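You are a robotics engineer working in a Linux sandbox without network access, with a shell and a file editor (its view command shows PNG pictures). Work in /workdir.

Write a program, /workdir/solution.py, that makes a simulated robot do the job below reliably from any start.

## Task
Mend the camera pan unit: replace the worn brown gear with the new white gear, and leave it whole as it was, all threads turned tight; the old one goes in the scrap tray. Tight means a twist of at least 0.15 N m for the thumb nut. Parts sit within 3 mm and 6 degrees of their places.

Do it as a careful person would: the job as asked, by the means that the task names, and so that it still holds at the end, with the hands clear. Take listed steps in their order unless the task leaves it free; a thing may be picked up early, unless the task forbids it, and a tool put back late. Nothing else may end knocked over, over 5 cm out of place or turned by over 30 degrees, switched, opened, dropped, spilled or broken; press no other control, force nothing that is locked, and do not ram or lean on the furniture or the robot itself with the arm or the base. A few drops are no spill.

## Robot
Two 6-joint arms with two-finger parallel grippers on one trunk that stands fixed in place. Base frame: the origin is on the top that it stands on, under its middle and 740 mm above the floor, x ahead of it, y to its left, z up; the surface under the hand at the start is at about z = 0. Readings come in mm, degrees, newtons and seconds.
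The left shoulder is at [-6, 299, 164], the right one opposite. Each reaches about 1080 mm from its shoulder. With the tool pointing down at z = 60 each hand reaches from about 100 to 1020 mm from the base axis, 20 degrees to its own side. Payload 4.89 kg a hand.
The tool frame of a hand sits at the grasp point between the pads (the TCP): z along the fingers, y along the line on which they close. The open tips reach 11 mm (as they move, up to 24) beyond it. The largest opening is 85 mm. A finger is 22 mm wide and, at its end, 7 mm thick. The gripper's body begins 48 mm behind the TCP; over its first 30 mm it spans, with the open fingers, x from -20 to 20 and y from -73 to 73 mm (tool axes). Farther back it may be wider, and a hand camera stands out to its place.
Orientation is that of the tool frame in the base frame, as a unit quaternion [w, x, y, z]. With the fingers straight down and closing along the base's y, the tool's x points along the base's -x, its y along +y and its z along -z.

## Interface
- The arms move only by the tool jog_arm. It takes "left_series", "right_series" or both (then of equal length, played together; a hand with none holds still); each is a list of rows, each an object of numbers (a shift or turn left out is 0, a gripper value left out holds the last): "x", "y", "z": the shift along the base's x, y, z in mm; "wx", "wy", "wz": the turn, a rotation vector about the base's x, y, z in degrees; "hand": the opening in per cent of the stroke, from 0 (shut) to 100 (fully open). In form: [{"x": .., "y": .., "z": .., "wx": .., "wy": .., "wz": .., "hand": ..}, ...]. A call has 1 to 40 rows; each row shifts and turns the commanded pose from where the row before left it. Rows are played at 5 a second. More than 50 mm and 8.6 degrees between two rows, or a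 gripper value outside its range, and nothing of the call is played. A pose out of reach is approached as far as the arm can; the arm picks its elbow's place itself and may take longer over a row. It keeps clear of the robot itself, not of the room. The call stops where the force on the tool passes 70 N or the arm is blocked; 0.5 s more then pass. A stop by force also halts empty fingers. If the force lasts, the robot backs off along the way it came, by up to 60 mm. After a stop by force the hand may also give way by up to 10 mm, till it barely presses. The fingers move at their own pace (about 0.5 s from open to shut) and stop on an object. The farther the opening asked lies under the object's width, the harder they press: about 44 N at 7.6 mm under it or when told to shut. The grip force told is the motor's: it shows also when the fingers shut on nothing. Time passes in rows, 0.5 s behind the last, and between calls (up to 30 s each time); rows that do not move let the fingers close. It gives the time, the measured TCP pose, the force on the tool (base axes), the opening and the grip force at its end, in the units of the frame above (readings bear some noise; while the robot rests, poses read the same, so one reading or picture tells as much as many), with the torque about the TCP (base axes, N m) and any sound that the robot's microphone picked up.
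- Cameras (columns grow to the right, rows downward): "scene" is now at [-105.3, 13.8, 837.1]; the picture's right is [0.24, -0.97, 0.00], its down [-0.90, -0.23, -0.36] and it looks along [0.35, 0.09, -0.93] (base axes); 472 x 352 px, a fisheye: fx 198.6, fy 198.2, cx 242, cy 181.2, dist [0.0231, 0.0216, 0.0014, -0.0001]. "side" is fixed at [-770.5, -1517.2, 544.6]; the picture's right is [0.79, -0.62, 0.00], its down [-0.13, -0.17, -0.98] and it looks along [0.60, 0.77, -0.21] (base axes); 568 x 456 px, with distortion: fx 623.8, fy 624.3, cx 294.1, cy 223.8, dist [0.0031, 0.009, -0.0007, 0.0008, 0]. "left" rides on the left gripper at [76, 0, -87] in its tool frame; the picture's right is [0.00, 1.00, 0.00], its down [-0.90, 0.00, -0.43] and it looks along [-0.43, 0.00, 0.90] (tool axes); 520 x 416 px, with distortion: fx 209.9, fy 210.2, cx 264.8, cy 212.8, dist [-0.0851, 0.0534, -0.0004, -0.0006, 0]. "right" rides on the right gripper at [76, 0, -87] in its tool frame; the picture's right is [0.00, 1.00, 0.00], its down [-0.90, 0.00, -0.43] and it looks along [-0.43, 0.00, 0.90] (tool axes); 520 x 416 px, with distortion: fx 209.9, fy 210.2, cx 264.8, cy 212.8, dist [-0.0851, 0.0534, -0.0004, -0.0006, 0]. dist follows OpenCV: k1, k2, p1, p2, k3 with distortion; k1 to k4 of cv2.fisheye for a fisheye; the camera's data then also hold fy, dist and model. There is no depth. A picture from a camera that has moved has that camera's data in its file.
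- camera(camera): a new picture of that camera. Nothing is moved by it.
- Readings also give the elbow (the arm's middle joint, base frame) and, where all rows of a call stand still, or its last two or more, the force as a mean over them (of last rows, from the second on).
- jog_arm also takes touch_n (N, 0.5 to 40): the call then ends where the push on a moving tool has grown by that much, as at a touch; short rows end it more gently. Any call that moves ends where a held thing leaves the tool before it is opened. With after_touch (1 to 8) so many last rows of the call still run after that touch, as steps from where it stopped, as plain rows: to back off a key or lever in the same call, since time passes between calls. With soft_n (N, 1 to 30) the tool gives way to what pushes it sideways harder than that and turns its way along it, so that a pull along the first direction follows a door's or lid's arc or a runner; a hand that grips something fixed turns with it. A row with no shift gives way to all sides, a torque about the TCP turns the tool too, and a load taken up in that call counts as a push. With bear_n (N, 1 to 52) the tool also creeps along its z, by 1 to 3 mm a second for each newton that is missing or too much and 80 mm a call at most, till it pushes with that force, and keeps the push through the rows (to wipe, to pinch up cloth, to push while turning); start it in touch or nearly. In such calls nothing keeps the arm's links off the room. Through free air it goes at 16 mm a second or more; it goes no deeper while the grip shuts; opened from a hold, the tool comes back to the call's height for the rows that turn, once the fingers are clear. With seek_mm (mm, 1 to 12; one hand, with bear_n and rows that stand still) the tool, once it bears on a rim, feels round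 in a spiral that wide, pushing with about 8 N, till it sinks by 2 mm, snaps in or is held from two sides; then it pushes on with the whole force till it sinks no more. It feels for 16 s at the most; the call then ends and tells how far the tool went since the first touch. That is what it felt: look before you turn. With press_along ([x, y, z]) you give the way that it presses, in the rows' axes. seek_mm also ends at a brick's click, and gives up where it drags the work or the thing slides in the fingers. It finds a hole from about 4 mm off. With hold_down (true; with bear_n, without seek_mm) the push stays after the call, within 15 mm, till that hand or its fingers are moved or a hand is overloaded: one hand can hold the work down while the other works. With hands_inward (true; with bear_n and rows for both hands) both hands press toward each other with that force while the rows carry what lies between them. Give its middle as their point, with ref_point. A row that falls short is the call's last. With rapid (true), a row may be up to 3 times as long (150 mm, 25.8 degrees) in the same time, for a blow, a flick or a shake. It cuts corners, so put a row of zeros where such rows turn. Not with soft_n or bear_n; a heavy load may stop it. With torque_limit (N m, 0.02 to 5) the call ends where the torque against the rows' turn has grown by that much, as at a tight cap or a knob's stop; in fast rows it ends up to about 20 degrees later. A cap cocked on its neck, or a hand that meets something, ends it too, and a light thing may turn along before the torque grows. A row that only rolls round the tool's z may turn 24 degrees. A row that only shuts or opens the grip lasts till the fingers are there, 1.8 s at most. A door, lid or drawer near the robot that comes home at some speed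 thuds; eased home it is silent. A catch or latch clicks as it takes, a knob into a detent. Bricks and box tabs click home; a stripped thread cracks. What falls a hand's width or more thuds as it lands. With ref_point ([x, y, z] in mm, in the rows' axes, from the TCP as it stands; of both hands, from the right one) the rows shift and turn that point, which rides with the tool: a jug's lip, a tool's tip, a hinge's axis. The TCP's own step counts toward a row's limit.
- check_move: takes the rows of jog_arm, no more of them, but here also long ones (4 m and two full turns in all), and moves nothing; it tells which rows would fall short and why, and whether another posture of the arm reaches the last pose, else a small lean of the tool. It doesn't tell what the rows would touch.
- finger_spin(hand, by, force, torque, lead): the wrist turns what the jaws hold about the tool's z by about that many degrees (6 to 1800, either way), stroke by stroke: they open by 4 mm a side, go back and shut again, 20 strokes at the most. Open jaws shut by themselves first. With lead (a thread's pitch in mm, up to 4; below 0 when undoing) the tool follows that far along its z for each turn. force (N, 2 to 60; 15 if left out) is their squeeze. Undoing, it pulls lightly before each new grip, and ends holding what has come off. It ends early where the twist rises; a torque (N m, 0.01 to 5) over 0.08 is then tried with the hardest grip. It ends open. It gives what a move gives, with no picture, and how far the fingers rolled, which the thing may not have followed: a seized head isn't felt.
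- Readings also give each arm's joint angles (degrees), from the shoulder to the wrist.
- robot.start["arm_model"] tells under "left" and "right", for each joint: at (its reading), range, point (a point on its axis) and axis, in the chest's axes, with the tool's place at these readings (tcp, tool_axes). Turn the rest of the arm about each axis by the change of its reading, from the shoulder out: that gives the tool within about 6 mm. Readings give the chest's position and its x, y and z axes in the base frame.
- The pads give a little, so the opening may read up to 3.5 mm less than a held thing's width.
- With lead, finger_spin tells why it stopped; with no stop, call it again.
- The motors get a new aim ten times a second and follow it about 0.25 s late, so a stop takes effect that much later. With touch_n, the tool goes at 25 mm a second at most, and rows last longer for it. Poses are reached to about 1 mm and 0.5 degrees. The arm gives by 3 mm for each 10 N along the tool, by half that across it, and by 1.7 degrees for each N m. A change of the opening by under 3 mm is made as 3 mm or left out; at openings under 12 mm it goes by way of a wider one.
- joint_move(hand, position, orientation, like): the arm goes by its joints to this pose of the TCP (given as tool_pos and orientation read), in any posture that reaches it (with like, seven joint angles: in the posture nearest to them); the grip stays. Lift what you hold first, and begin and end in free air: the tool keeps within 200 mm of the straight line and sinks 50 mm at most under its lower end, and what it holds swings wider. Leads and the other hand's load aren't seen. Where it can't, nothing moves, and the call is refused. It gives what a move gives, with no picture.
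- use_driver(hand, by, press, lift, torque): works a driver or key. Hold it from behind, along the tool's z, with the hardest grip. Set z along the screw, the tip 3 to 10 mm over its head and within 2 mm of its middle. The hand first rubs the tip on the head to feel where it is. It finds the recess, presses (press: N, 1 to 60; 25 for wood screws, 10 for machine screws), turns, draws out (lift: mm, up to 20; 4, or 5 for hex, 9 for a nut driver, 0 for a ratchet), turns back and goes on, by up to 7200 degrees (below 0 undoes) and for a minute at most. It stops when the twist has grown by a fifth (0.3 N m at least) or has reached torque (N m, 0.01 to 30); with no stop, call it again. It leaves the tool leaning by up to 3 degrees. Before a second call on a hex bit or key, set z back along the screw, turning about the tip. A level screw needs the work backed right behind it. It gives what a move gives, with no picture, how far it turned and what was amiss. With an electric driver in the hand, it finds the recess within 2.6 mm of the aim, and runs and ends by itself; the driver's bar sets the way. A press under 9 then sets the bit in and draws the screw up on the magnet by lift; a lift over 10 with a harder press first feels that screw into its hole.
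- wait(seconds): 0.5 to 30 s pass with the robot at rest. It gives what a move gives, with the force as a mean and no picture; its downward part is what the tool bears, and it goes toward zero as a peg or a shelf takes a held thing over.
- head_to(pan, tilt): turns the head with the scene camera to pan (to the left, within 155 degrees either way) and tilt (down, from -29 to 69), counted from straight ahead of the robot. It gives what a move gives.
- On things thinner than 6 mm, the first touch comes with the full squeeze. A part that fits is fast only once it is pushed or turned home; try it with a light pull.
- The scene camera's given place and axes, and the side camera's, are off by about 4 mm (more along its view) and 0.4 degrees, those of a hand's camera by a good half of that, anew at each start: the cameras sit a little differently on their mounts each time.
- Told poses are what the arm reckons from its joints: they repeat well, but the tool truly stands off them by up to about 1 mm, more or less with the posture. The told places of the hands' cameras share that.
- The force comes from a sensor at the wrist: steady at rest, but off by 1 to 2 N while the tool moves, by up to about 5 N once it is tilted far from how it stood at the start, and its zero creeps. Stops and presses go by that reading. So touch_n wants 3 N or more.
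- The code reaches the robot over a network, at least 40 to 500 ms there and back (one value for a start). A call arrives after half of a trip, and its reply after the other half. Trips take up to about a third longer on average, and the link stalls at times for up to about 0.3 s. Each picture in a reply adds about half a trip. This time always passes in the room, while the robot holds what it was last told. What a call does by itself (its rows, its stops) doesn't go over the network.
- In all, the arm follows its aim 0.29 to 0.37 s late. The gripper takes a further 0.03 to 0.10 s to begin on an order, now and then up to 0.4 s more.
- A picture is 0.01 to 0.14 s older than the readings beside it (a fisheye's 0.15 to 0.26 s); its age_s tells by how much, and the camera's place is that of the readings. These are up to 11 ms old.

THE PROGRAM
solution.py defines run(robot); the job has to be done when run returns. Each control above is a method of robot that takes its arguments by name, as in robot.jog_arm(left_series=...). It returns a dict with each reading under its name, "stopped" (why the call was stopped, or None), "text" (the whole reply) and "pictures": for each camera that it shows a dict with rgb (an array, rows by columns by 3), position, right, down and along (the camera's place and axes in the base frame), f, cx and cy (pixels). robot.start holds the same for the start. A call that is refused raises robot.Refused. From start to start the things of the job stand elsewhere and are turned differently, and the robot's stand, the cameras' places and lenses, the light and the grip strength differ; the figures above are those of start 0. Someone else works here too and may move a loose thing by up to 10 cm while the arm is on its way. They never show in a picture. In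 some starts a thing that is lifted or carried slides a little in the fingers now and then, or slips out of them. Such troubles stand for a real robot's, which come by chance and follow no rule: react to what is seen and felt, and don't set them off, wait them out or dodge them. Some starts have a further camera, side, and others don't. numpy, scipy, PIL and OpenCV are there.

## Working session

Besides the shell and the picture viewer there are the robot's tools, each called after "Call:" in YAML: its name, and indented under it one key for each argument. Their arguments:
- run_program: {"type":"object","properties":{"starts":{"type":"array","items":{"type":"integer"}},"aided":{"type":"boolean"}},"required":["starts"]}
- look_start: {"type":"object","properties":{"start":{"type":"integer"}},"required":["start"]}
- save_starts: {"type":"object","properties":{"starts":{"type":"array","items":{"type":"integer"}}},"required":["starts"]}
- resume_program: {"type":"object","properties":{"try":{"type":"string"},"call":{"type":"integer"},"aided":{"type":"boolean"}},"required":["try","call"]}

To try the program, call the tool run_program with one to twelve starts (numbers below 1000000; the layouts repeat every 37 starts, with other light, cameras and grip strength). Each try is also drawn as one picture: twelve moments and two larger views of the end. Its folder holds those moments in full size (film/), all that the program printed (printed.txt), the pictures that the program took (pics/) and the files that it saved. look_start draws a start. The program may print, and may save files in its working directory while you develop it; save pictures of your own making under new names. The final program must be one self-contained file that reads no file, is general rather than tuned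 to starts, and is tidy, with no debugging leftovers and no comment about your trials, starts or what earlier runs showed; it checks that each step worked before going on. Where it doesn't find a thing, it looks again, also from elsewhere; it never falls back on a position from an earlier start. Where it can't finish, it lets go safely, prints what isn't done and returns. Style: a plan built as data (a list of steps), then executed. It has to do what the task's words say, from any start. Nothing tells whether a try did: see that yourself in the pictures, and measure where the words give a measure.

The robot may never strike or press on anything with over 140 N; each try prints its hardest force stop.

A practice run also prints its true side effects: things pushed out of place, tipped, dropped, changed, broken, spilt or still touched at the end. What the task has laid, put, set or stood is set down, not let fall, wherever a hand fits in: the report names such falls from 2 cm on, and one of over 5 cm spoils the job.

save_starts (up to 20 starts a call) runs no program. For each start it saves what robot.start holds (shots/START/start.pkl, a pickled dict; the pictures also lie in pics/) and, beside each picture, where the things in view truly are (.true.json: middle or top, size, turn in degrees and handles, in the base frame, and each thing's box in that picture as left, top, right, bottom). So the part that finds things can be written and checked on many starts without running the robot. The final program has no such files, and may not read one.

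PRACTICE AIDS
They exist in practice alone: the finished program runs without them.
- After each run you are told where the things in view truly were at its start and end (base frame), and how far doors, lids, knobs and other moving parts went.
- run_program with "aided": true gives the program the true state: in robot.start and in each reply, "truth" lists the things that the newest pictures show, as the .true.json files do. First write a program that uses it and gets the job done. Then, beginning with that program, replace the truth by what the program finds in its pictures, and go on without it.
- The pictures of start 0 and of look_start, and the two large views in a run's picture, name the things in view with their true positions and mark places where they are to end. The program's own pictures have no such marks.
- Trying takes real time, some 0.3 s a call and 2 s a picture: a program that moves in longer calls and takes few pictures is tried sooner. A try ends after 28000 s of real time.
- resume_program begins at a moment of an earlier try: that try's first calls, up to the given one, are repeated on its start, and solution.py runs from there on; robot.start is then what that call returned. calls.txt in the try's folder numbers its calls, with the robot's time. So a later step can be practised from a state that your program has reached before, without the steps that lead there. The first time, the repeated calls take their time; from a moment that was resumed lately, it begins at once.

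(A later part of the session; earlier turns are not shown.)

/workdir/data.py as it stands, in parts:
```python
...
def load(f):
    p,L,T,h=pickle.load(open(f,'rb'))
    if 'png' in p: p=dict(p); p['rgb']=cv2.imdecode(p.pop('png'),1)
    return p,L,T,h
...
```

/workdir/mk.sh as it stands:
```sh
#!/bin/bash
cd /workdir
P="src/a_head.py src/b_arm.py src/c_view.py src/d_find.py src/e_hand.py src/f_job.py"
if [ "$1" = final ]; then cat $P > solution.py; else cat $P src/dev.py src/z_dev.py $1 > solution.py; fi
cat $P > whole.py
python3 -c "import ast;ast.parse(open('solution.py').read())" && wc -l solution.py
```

Call:
run_program:
  starts: [212,213,214,215,216,217,218,219,220,221,222,223]

```text
start 212: the program ran to its end; ended at 1373 s after 442 calls; force stops 0; side effects: none; picture: runs/037_start212/film.png
truly, at the start (base frame, mm): pan unit housing middle [164.0, -52.0, 48.0], turned -138.0 degrees; white gear middle [135.0, 264.0, 15.0], turned -62.0 degrees; blue gear middle [163.0, -53.0, 65.0], turned -138.0 degrees; brass output gear middle [140.0, -74.0, 87.0], turned -138.0 degrees; bearing plate middle [164.0, -52.0, 81.0], turned -138.0 degrees; thumb nut middle [223.0, 0.0, 92.0], turned -138.0 degrees; thumb nut middle [106.0, -104.0, 92.0], turned -138.0 degrees; study camera middle [136.0, -69.0, 123.0], turned -138.0 degrees; worn brown gear middle [185.0, -34.0, 57.0], turned -138.0 degrees; pan scrap top [275.0, -350.0, 4.0], turned -100.0 degrees; pan unit leaflet middle [407.0, -36.0, 133.0], turned -96.0 degrees
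truly, at the end (base frame, mm): pan unit housing middle [162.0, -49.0, 48.0], turned -138.0 degrees; white gear middle [182.0, -31.0, 57.0], turned 20.0 degrees; blue gear middle [161.0, -50.0, 65.0], turned -127.0 degrees; brass output gear middle [138.0, -71.0, 87.0], turned -138.0 degrees; bearing plate middle [162.0, -50.0, 81.0], turned -138.0 degrees; thumb nut middle [220.0, 3.0, 92.0], turned -36.0 degrees; thumb nut middle [104.0, -101.0, 92.0], turned -76.0 degrees; study camera middle [134.0, -67.0, 123.0], turned -138.0 degrees; worn brown gear middle [246.0, -345.0, 15.0], turned 180.0 degrees; pan scrap top [275.0, -350.0, 4.0], turned -100.0 degrees
The worn gear is in the scrap tray, and the unit is whole again with the new gear in it.

start 213: the program ran to its end; ended at 1402 s after 419 calls; force stops 0; side effects: none; picture: runs/037_start213/film.png
truly, at the start (base frame, mm): pan unit housing middle [185.0, 87.0, 48.0], turned -98.0 degrees; white gear middle [358.0, 254.0, 15.0], turned -94.0 degrees; blue gear middle [185.0, 85.0, 65.0], turned -98.0 degrees; brass output gear middle [180.0, 54.0, 87.0], turned -98.0 degrees; bearing plate middle [185.0, 87.0, 81.0], turned -98.0 degrees; thumb nut middle [197.0, 164.0, 92.0], turned -98.0 degrees; thumb nut middle [174.0, 10.0, 92.0], turned -98.0 degrees; study camera middle [174.0, 55.0, 123.0], turned -98.0 degrees; worn brown gear middle [189.0, 114.0, 57.0], turned -98.0 degrees; pan scrap top [207.0, -273.0, 4.0], turned -91.0 degrees; pan unit leaflet middle [505.0, -131.0, 133.0], turned -92.0 degrees; spares tray middle [358.0, 254.0, 9.0], turned -94.0 degrees
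truly, at the end (base frame, mm): pan unit housing middle [182.0, 88.0, 48.0], turned -98.0 degrees; white gear middle [185.0, 114.0, 57.0], turned 89.0 degrees; blue gear middle [181.0, 86.0, 65.0], turned -98.0 degrees; brass output gear middle [177.0, 55.0, 87.0], turned -94.0 degrees; bearing plate middle [182.0, 87.0, 81.0], turned -98.0 degrees; thumb nut middle [192.0, 165.0, 92.0], turned -19.0 degrees; thumb nut middle [171.0, 11.0, 92.0], turned -35.0 degrees; study camera middle [171.0, 56.0, 123.0], turned -98.0 degrees; worn brown gear middle [209.0, -275.0, 15.0], turned -120.0 degrees; pan scrap top [207.0, -273.0, 4.0], turned -91.0 degrees
The worn gear is in the scrap tray, and the unit is whole again with the new gear in it.

start 214: the program ran to its end; ended at 1388 s after 438 calls; force stops 0; side effects: none; picture: runs/037_start214/film.png
truly, at the start (base frame, mm): pan unit housing middle [229.0, -50.0, 48.0], turned -68.0 degrees; white gear middle [121.0, 256.0, 15.0], turned -93.0 degrees; blue gear middle [229.0, -52.0, 65.0], turned -68.0 degrees; brass output gear middle [241.0, -81.0, 87.0], turned -68.0 degrees; bearing plate middle [229.0, -50.0, 81.0], turned -68.0 degrees; thumb nut middle [200.0, 22.0, 92.0], turned -68.0 degrees; thumb nut middle [257.0, -123.0, 92.0], turned -68.0 degrees; study camera middle [235.0, -83.0, 123.0], turned -68.0 degrees; worn brown gear middle [219.0, -25.0, 57.0], turned -68.0 degrees; pan scrap top [230.0, -276.0, 4.0], turned -70.0 degrees; pan unit leaflet middle [468.0, 30.0, 133.0], turned -78.0 degrees; scrap tray middle [230.0, -276.0, 9.0], turned -70.0 degrees
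truly, at the end (base frame, mm): pan unit housing middle [227.0, -49.0, 48.0], turned -68.0 degrees; blue gear middle [228.0, -51.0, 65.0], turned -68.0 degrees; brass output gear middle [240.0, -80.0, 87.0], turned -68.0 degrees; bearing plate middle [227.0, -50.0, 81.0], turned -68.0 degrees; thumb nut middle [198.0, 23.0, 92.0], turned 153.0 degrees; thumb nut middle [257.0, -121.0, 92.0], turned 179.0 degrees; study camera middle [234.0, -82.0, 123.0], turned -68.0 degrees; worn brown gear middle [231.0, -277.0, 15.0], turned -89.0 degrees; pan scrap top [230.0, -276.0, 4.0], turned -70.0 degrees
The worn gear is in the scrap tray, and the unit is whole again with the new gear in it.

start 215: the program ran to its end; ended at 1314 s after 420 calls; force stops 0; side effects: none; picture: runs/037_start215/film.png
truly, at the start (base frame, mm): pan unit housing middle [193.0, -234.0, 48.0], turned -128.0 degrees; white gear middle [295.0, 178.0, 15.0], turned -128.0 degrees; blue gear middle [192.0, -235.0, 65.0], turned -128.0 degrees; brass output gear middle [173.0, -260.0, 87.0], turned -128.0 degrees; bearing plate middle [193.0, -234.0, 81.0], turned -128.0 degrees; thumb nut middle [241.0, -172.0, 92.0], turned -128.0 degrees; thumb nut middle [145.0, -295.0, 92.0], turned -128.0 degrees; study camera middle [168.0, -256.0, 123.0], turned -128.0 degrees; worn brown gear middle [209.0, -212.0, 57.0], turned -128.0 degrees; pan scrap top [225.0, -444.0, 4.0], turned -86.0 degrees; pan unit leaflet middle [442.0, -156.0, 133.0], turned -86.0 degrees
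truly, at the end (base frame, mm): pan unit housing middle [191.0, -232.0, 48.0], turned -127.0 degrees; white gear middle [207.0, -210.0, 57.0], turned 54.0 degrees; blue gear middle [190.0, -234.0, 65.0], turned -127.0 degrees; brass output gear middle [171.0, -259.0, 87.0], turned -127.0 degrees; bearing plate middle [191.0, -232.0, 81.0], turned -127.0 degrees; thumb nut middle [239.0, -170.0, 92.0], turned 76.0 degrees; thumb nut middle [144.0, -294.0, 92.0], turned -129.0 degrees; study camera middle [166.0, -255.0, 123.0], turned -127.0 degrees; worn brown gear middle [225.0, -445.0, 15.0], turned -143.0 degrees; pan scrap top [225.0, -444.0, 4.0], turned -86.0 degrees
The worn gear is in the scrap tray, and the unit is whole again with the new gear in it.

start 216: the program ran to its end; ended at 1279 s after 412 calls; force stops 0; side effects: none; picture: runs/037_start216/film.png
truly, at the start (base frame, mm): pan unit housing middle [153.0, -3.0, 48.0], turned -48.0 degrees; white gear middle [292.0, 311.0, 15.0], turned -93.0 degrees; blue gear middle [154.0, -4.0, 65.0], turned -48.0 degrees; brass output gear middle [175.0, -27.0, 87.0], turned -48.0 degrees; bearing plate middle [153.0, -3.0, 81.0], turned -48.0 degrees; thumb nut middle [101.0, 55.0, 92.0], turned -48.0 degrees; thumb nut middle [205.0, -61.0, 92.0], turned -48.0 degrees; study camera middle [171.0, -31.0, 123.0], turned -48.0 degrees; worn brown gear middle [135.0, 17.0, 57.0], turned -48.0 degrees; pan scrap top [356.0, -352.0, 4.0], turned -108.0 degrees; pan unit leaflet middle [494.0, 9.0, 133.0], turned -84.0 degrees; scrap tray middle [356.0, -352.0, 9.0], turned -108.0 degrees
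truly, at the end (base frame, mm): pan unit housing middle [153.0, -1.0, 48.0], turned -48.0 degrees; white gear middle [134.0, 19.0, 57.0], turned 160.0 degrees; blue gear middle [154.0, -2.0, 65.0], turned -49.0 degrees; brass output gear middle [175.0, -26.0, 87.0], turned -48.0 degrees; bearing plate middle [153.0, -1.0, 80.0], turned -48.0 degrees; thumb nut middle [101.0, 57.0, 92.0], turned -69.0 degrees; thumb nut middle [204.0, -59.0, 92.0], turned -28.0 degrees; study camera middle [170.0, -30.0, 123.0], turned -49.0 degrees; worn brown gear middle [356.0, -353.0, 15.0], turned -60.0 degrees; pan scrap top [356.0, -352.0, 4.0], turned -108.0 degrees
The worn gear is in the scrap tray, and the unit is whole again with the new gear in it.

start 217: the program ran to its end; ended at 1408 s after 406 calls; force stops 0; side effects: none; picture: runs/037_start217/film.png
truly, at the start (base frame, mm): pan unit housing middle [286.0, 86.0, 48.0], turned -93.0 degrees; white gear middle [140.0, 212.0, 15.0], turned -84.0 degrees; blue gear middle [286.0, 84.0, 65.0], turned -93.0 degrees; brass output gear middle [284.0, 53.0, 87.0], turned -93.0 degrees; bearing plate middle [286.0, 86.0, 81.0], turned -93.0 degrees; thumb nut middle [289.0, 164.0, 92.0], turned -93.0 degrees; thumb nut middle [282.0, 8.0, 92.0], turned -93.0 degrees; study camera middle [278.0, 54.0, 123.0], turned -93.0 degrees; worn brown gear middle [287.0, 113.0, 57.0], turned -93.0 degrees; pan scrap top [191.0, -130.0, 4.0], turned -130.0 degrees; pan unit leaflet middle [462.0, -45.0, 133.0], turned -86.0 degrees; scrap tray middle [191.0, -130.0, 9.0], turned -130.0 degrees
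truly, at the end (base frame, mm): pan unit housing middle [283.0, 86.0, 48.0], turned -93.0 degrees; white gear middle [285.0, 113.0, 57.0], turned 83.0 degrees; blue gear middle [283.0, 84.0, 65.0], turned -103.0 degrees; brass output gear middle [281.0, 53.0, 87.0], turned -93.0 degrees; bearing plate middle [283.0, 86.0, 81.0], turned -93.0 degrees; thumb nut middle [288.0, 163.0, 92.0], turned -89.0 degrees; thumb nut middle [279.0, 8.0, 92.0], turned -115.0 degrees; study camera middle [275.0, 53.0, 123.0], turned -94.0 degrees; worn brown gear middle [192.0, -131.0, 15.0], turned -120.0 degrees; pan scrap top [191.0, -130.0, 4.0], turned -130.0 degrees
The worn gear is in the scrap tray, and the unit is whole again with the new gear in it.

start 218: the program ran to its end; ended at 1352 s after 419 calls; force stops 0; side effects: none; picture: runs/037_start218/film.png
truly, at the start (base frame, mm): pan unit housing middle [265.0, 54.0, 48.0], turned -64.0 degrees; white gear middle [221.0, 278.0, 15.0], turned -68.0 degrees; blue gear middle [266.0, 52.0, 65.0], turned -64.0 degrees; brass output gear middle [279.0, 24.0, 87.0], turned -64.0 degrees; bearing plate middle [265.0, 54.0, 81.0], turned -64.0 degrees; thumb nut middle [231.0, 125.0, 92.0], turned -64.0 degrees; thumb nut middle [299.0, -16.0, 92.0], turned -64.0 degrees; study camera middle [274.0, 22.0, 123.0], turned -64.0 degrees; worn brown gear middle [253.0, 79.0, 57.0], turned -64.0 degrees; pan scrap top [235.0, -202.0, 4.0], turned 165.0 degrees; pan unit leaflet middle [477.0, 45.0, 133.0], turned -87.0 degrees; scrap tray middle [235.0, -202.0, 9.0], turned 165.0 degrees
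truly, at the end (base frame, mm): pan unit housing middle [263.0, 53.0, 48.0], turned -65.0 degrees; white gear middle [252.0, 77.0, 57.0], turned 117.0 degrees; blue gear middle [264.0, 51.0, 65.0], turned -64.0 degrees; brass output gear middle [277.0, 23.0, 87.0], turned -64.0 degrees; bearing plate middle [263.0, 52.0, 81.0], turned -64.0 degrees; thumb nut middle [229.0, 123.0, 92.0], turned 39.0 degrees; thumb nut middle [297.0, -18.0, 92.0], turned 87.0 degrees; study camera middle [272.0, 21.0, 123.0], turned -65.0 degrees; worn brown gear middle [234.0, -202.0, 15.0], turned -90.0 degrees; pan scrap top [235.0, -202.0, 4.0], turned 165.0 degrees
The worn gear is in the scrap tray, and the unit is whole again with the new gear in it.

start 219: the program ran to its end; ended at 1415 s after 443 calls; force stops 0; side effects: none; picture: runs/037_start219/film.png
truly, at the start (base frame, mm): pan unit housing middle [151.0, 55.0, 48.0], turned -70.0 degrees; white gear middle [205.0, 279.0, 15.0], turned -104.0 degrees; blue gear middle [152.0, 53.0, 65.0], turned -70.0 degrees; brass output gear middle [162.0, 24.0, 87.0], turned -70.0 degrees; bearing plate middle [151.0, 55.0, 81.0], turned -70.0 degrees; thumb nut middle [124.0, 128.0, 92.0], turned -70.0 degrees; thumb nut middle [178.0, -19.0, 92.0], turned -70.0 degrees; study camera middle [156.0, 22.0, 123.0], turned -70.0 degrees; pan scrap top [159.0, -214.0, 4.0], turned -68.0 degrees; pan unit leaflet middle [441.0, -93.0, 133.0], turned -74.0 degrees
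truly, at the end (base frame, mm): pan unit housing middle [149.0, 53.0, 48.0], turned -70.0 degrees; white gear middle [139.0, 78.0, 57.0], turned 106.0 degrees; blue gear middle [149.0, 51.0, 65.0], turned -78.0 degrees; brass output gear middle [160.0, 22.0, 87.0], turned -69.0 degrees; bearing plate middle [148.0, 53.0, 81.0], turned -70.0 degrees; thumb nut middle [122.0, 126.0, 92.0], turned 146.0 degrees; thumb nut middle [175.0, -20.0, 92.0], turned -144.0 degrees; study camera middle [154.0, 20.0, 123.0], turned -70.0 degrees; worn brown gear middle [159.0, -214.0, 15.0], turned -90.0 degrees; pan scrap top [159.0, -214.0, 4.0], turned -68.0 degrees
The worn gear is in the scrap tray, and the unit is whole again with the new gear in it.

start 220: the program ran to its end; ended at 1458 s after 552 calls; force stops 0; side effects: none; picture: runs/037_start220/film.png
truly, at the start (base frame, mm): pan unit housing middle [152.0, -128.0, 48.0], turned -20.0 degrees; white gear middle [310.0, 199.0, 15.0], turned -83.0 degrees; blue gear middle [153.0, -128.0, 65.0], turned -20.0 degrees; brass output gear middle [183.0, -139.0, 87.0], turned -20.0 degrees; bearing plate middle [152.0, -128.0, 81.0], turned -20.0 degrees; thumb nut middle [78.0, -101.0, 92.0], turned -20.0 degrees; thumb nut middle [225.0, -155.0, 92.0], turned -20.0 degrees; study camera middle [180.0, -145.0, 123.0], turned -20.0 degrees; worn brown gear middle [126.0, -118.0, 57.0], turned -20.0 degrees; pan scrap top [260.0, -389.0, 4.0], turned -84.0 degrees; pan unit leaflet middle [460.0, -247.0, 133.0], turned -95.0 degrees; scrap tray middle [260.0, -389.0, 9.0], turned -84.0 degrees; spares tray middle [310.0, 199.0, 9.0], turned -83.0 degrees
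truly, at the end (base frame, mm): pan unit housing middle [150.0, -129.0, 48.0], turned -20.0 degrees; white gear middle [125.0, -119.0, 57.0], turned 156.0 degrees; blue gear middle [153.0, -130.0, 65.0], turned -21.0 degrees; brass output gear middle [182.0, -141.0, 87.0], turned -21.0 degrees; bearing plate middle [150.0, -130.0, 80.0], turned -20.0 degrees; thumb nut middle [77.0, -102.0, 92.0], turned 66.0 degrees; thumb nut middle [223.0, -156.0, 92.0], turned -66.0 degrees; study camera middle [180.0, -146.0, 123.0], turned -20.0 degrees; worn brown gear middle [261.0, -390.0, 15.0], turned -30.0 degrees; pan scrap top [260.0, -389.0, 4.0], turned -84.0 degrees
put on the thumb nut at the motor end: the left hand has no room or reach
put on the thumb nut at the output end: the fingers did not close on the thumb nut at the output end
put on the thumb nut at the output end: the left hand has no room or reach
The worn gear is in the scrap tray, and the unit is whole again with the new gear in it.

start 221: the program ran to its end; ended at 1290 s after 439 calls; force stops 0; side effects: none; picture: runs/037_start221/film.png
truly, at the start (base frame, mm): pan unit housing middle [171.0, 109.0, 48.0], turned -147.0 degrees; white gear middle [234.0, 355.0, 15.0], turned -109.0 degrees; blue gear middle [170.0, 108.0, 65.0], turned -147.0 degrees; brass output gear middle [144.0, 91.0, 87.0], turned -147.0 degrees; bearing plate middle [171.0, 109.0, 81.0], turned -147.0 degrees; thumb nut middle [237.0, 151.0, 92.0], turned -147.0 degrees; thumb nut middle [106.0, 67.0, 92.0], turned -147.0 degrees; study camera middle [140.0, 96.0, 123.0], turned -147.0 degrees; worn brown gear middle [194.0, 123.0, 57.0], turned -147.0 degrees; pan scrap top [283.0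, -325.0, 4.0], turned -97.0 degrees; pan unit leaflet middle [465.0, 85.0, 133.0], turned -89.0 degrees; spares tray middle [234.0, 355.0, 9.0], turned -109.0 degrees
truly, at the end (base frame, mm): pan unit housing middle [171.0, 107.0, 48.0], turned -147.0 degrees; white gear middle [194.0, 122.0, 57.0], turned 35.0 degrees; blue gear middle [170.0, 106.0, 65.0], turned -148.0 degrees; brass output gear middle [144.0, 89.0, 87.0], turned -147.0 degrees; bearing plate middle [172.0, 107.0, 81.0], turned -147.0 degrees; thumb nut middle [237.0, 149.0, 92.0], turned -155.0 degrees; thumb nut middle [106.0, 64.0, 92.0], turned -73.0 degrees; study camera middle [141.0, 94.0, 123.0], turned -147.0 degrees; worn brown gear middle [282.0, -326.0, 15.0], turned -180.0 degrees; pan scrap top [283.0, -325.0, 4.0], turned -97.0 degrees
The worn gear is in the scrap tray, and the unit is whole again with the new gear in it.

start 222: the program ran to its end; ended at 1638 s after 485 calls; force stops 0; side effects: none; picture: runs/037_start222/film.png
truly, at the start (base frame, mm): pan unit housing middle [167.0, -79.0, 48.0], turned -59.0 degrees; white gear middle [189.0, 235.0, 15.0], turned -129.0 degrees; blue gear middle [168.0, -81.0, 65.0], turned -59.0 degrees; brass output gear middle [184.0, -108.0, 87.0], turned -59.0 degrees; bearing plate middle [167.0, -79.0, 81.0], turned -59.0 degrees; thumb nut middle [128.0, -12.0, 92.0], turned -59.0 degrees; thumb nut middle [207.0, -146.0, 92.0], turned -59.0 degrees; study camera middle [179.0, -111.0, 123.0], turned -59.0 degrees; worn brown gear middle [153.0, -56.0, 57.0], turned -59.0 degrees; pan scrap top [349.0, -318.0, 4.0], turned -90.0 degrees; pan unit leaflet middle [482.0, -2.0, 133.0],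 turned -93.0 degrees; scrap tray middle [349.0, -318.0, 9.0], turned -90.0 degrees
truly, at the end (base frame, mm): pan unit housing middle [164.0, -82.0, 48.0], turned -60.0 degrees; white gear middle [150.0, -58.0, 57.0], turned 122.0 degrees; blue gear middle [165.0, -83.0, 65.0], turned -60.0 degrees; brass output gear middle [181.0, -110.0, 87.0], turned -45.0 degrees; bearing plate middle [164.0, -81.0, 80.0], turned -59.0 degrees; thumb nut middle [125.0, -14.0, 92.0], turned -56.0 degrees; thumb nut middle [203.0, -149.0, 92.0], turned -118.0 degrees; study camera middle [176.0, -113.0, 123.0], turned -60.0 degrees; worn brown gear middle [350.0, -318.0, 15.0], turned -129.0 degrees; pan scrap top [349.0, -318.0, 4.0], turned -90.0 degrees
take off the bearing plate: the bearing plate slipped out of the fingers
put on the study camera: the study camera does not go down its pin
put on the study camera: the fingers met something on their way down to the study camera
The worn gear is in the scrap tray, and the unit is whole again with the new gear in it.

start 223: the program ran to its end; ended at 1254 s after 408 calls; force stops 0; side effects: none; picture: runs/037_start223/film.png
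truly, at the start (base frame, mm): pan unit housing middle [261.0, 128.0, 48.0], turned -129.0 degrees; white gear middle [200.0, 380.0, 15.0], turned -87.0 degrees; blue gear middle [260.0, 127.0, 65.0], turned -129.0 degrees; brass output gear middle [241.0, 102.0, 87.0], turned -129.0 degrees; bearing plate middle [261.0, 128.0, 81.0], turned -129.0 degrees; thumb nut middle [310.0, 189.0, 92.0], turned -129.0 degrees; thumb nut middle [213.0, 67.0, 92.0], turned -129.0 degrees; study camera middle [236.0, 106.0, 123.0], turned -129.0 degrees; worn brown gear middle [278.0, 149.0, 57.0], turned -129.0 degrees; pan scrap top [203.0, -135.0, 4.0], turned -6.0 degrees; pan unit leaflet middle [513.0, -24.0, 133.0], turned -95.0 degrees
truly, at the end (base frame, mm): pan unit housing middle [261.0, 127.0, 48.0], turned -129.0 degrees; white gear middle [278.0, 148.0, 57.0], turned 44.0 degrees; blue gear middle [260.0, 125.0, 65.0], turned -129.0 degrees; brass output gear middle [241.0, 102.0, 87.0], turned -129.0 degrees; bearing plate middle [262.0, 128.0, 81.0], turned -129.0 degrees; thumb nut middle [310.0, 188.0, 92.0], turned -95.0 degrees; thumb nut middle [213.0, 66.0, 92.0], turned -78.0 degrees; study camera middle [237.0, 105.0, 123.0], turned -128.0 degrees; worn brown gear middle [202.0, -135.0, 15.0], turned -150.0 degrees; pan scrap top [203.0, -135.0, 4.0], turned -6.0 degrees
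The worn gear is in the scrap tray, and the unit is whole again with the new gear in it.
```

View /workdir/runs/037_start222/film.png

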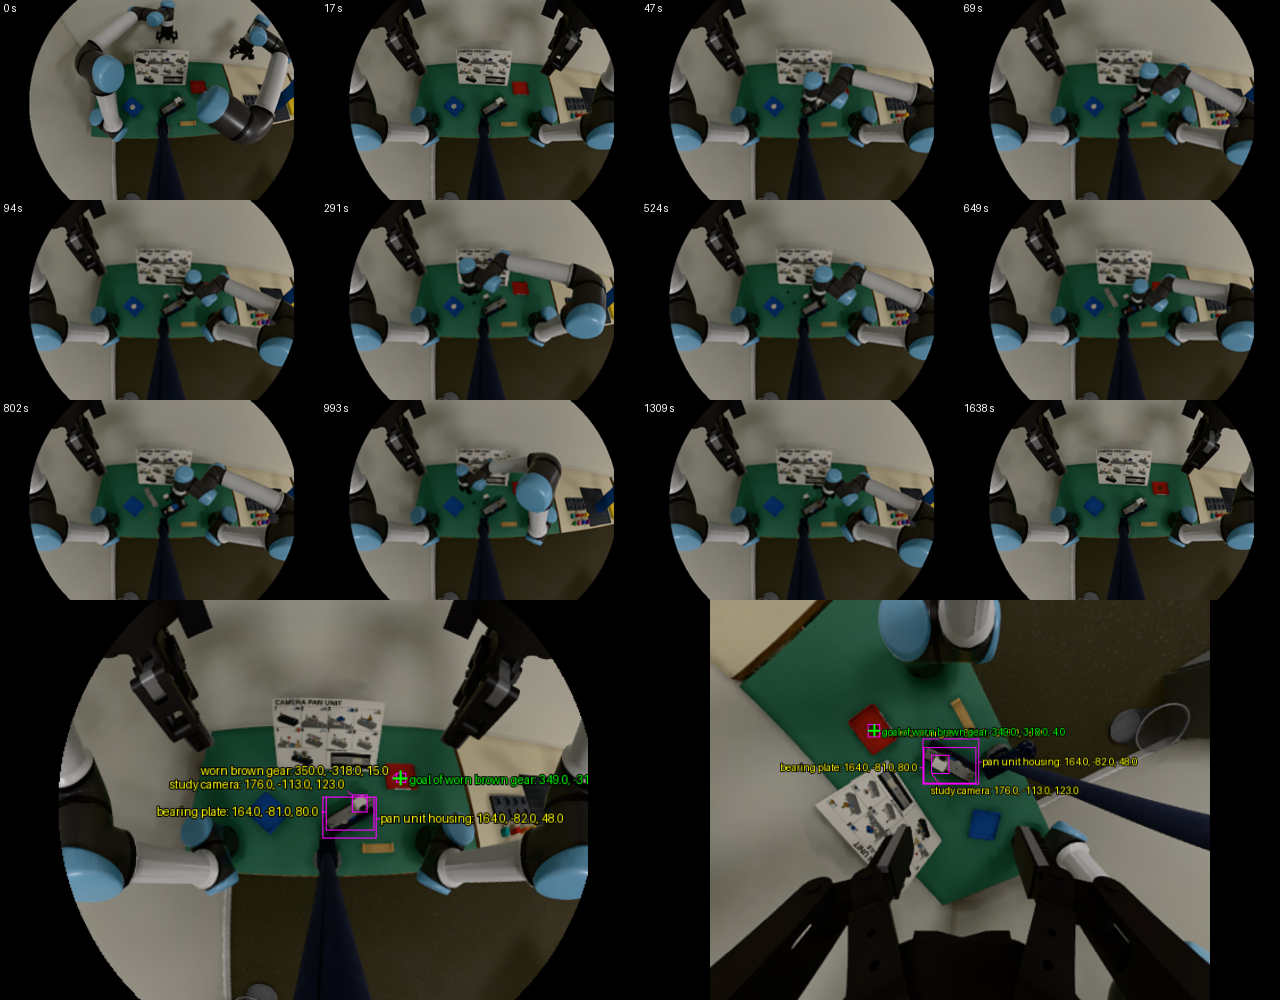

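```bash
cd /workdir && ls runs/037_start222 | head; tail -82 runs/037_start222/calls.txt | cut -c1-200; cat runs/037_start222/printed.txt; python3 - <<'E'
import json,glob
f=sorted(glob.glob('shots/0/*.true.json')+glob.glob('shots/0/pics/*.true.json'))
for x in f[:4]:
    j=json.load(open(x)); j=j if isinstance(j,list) else j.get('things',j)
    for t in j:
        if 'scrap' in str(t): print(t)
E
```

```text
calls.txt
film
film.png
pics
printed.txt
solution.py
404 1419.2 s camera
405 1419.8 s check_move
406 1421.2 s jog_arm
407 1427.4 s jog_arm
408 1435.0 s jog_arm
409 1436.3 s jog_arm
410 1438.4 s jog_arm
411 1440.4 s jog_arm
412 1440.8 s check_move
413 1442.5 s jog_arm
414 1443.8 s jog_arm
415 1445.1 s jog_arm
416 1448.9 s jog_arm
417 1452.3 s jog_arm
418 1453.8 s jog_arm
419 1464.4 s jog_arm
420 1465.8 s jog_arm
421 1472.8 s jog_arm
422 1474.2 s jog_arm
423 1491.9 s jog_arm
424 1493.5 s jog_arm
425 1511.2 s jog_arm
426 1512.7 s jog_arm
427 1530.4 s jog_arm
428 1532.9 s jog_arm
429 1533.3 s check_move
430 1534.7 s jog_arm
431 1536.0 s jog_arm
432 1537.4 s jog_arm
433 1539.1 s jog_arm
434 1542.0 s jog_arm
435 1543.5 s jog_arm
436 1545.5 s jog_arm
437 1546.0 s check_move
438 1548.1 s jog_arm
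439 1548.5 s camera
440 1549.1 s check_move
441 1550.9 s jog_arm
442 1552.3 s jog_arm
443 1552.7 s camera
444 1553.3 s check_move
445 1554.7 s jog_arm
446 1556.3 s jog_arm
447 1563.2 s jog_arm
448 1565.2 s jog_arm
449 1565.5 s check_move
450 1567.7 s jog_arm
451 1568.1 s camera
452 1568.7 s check_move
453 1570.5 s jog_arm
454 1571.9 s jog_arm
455 1572.2 s camera
456 1572.9 s check_move
457 1574.3 s jog_arm
458 1578.8 s jog_arm
459 1579.2 s camera
460 1582.4 s check_move
461 1584.2 s jog_arm
462 1585.6 s jog_arm
463 1586.0 s camera
464 1586.6 s check_move
465 1588.1 s jog_arm
466 1592.5 s jog_arm
467 1600.2 s jog_arm
468 1601.5 s jog_arm
469 1602.8 s jog_arm
470 1605.1 s jog_arm
471 1607.1 s jog_arm
472 1607.5 s check_move
473 1609.1 s jog_arm
474 1610.7 s jog_arm
475 1612.0 s jog_arm
476 1618.9 s jog_arm
477 1622.3 s jog_arm
478 1624.6 s jog_arm
479 1626.1 s jog_arm
480 1626.5 s check_move
481 1628.0 s jog_arm
482 1629.3 s jog_arm
483 1629.7 s camera
484 1635.7 s jog_arm
485 1638.1 s jog_arm
take off the bearing plate: the bearing plate slipped out of the fingers
put on the study camera: the study camera does not go down its pin
put on the study camera: the fingers met something on their way down to the study camera
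The worn gear is in the scrap tray, and the unit is whole again with the new gear in it.
{'name': 'pan scrap', 'top': [349.0, -318.0, 4.0], 'size': [134.0, 114.0], 'yaw': -90.0}
{'name': 'scrap tray', 'centre': [349.0, -318.0, 9.0], 'size': [140.0, 120.0, 18.0], 'yaw': -90.0, 'tilt': 0, 'foot_top_z': [0.0, 18.0], 'box': [-57, -95, 129, 69]}
{'name': 'pan scrap', 'top': [349.0, -318.0, 4.0], 'size': [134.0, 114.0], 'yaw': -90.0}
{'name': 'scrap tray', 'centre': [349.0, -318.0, 9.0], 'size': [140.0, 120.0, 18.0], 'yaw': -90.0, 'tilt': 0, 'foot_top_z': [0.0, 18.0], 'box': [382, 25, 513, 126]}
{'name': 'pan scrap', 'top': [349.0, -318.0, 4.0], 'size': [134.0, 114.0], 'yaw': -90.0}
{'name': 'scrap tray', 'centre': [349.0, -318.0, 9.0], 'size': [140.0, 120.0, 18.0], 'yaw': -90.0, 'tilt': 0, 'foot_top_z': [0.0, 18.0], 'box': [317, 159, 345, 187]}
{'name': 'pan scrap', 'top': [349.0, -318.0, 4.0], 'size': [134.0, 114.0], 'yaw': -90.0}
{'name': 'scrap tray', 'centre': [349.0, -318.0, 9.0], 'size': [140.0, 120.0, 18.0], 'yaw': -90.0, 'tilt': 0, 'foot_top_z': [0.0, 18.0], 'box': [308, 277, 372, 302]}
```

```bash
cd /workdir && cp solution.py old/final_037.py && cp -r src old/src_037 && ./mk.sh
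```

```text
1605 solution.py
```

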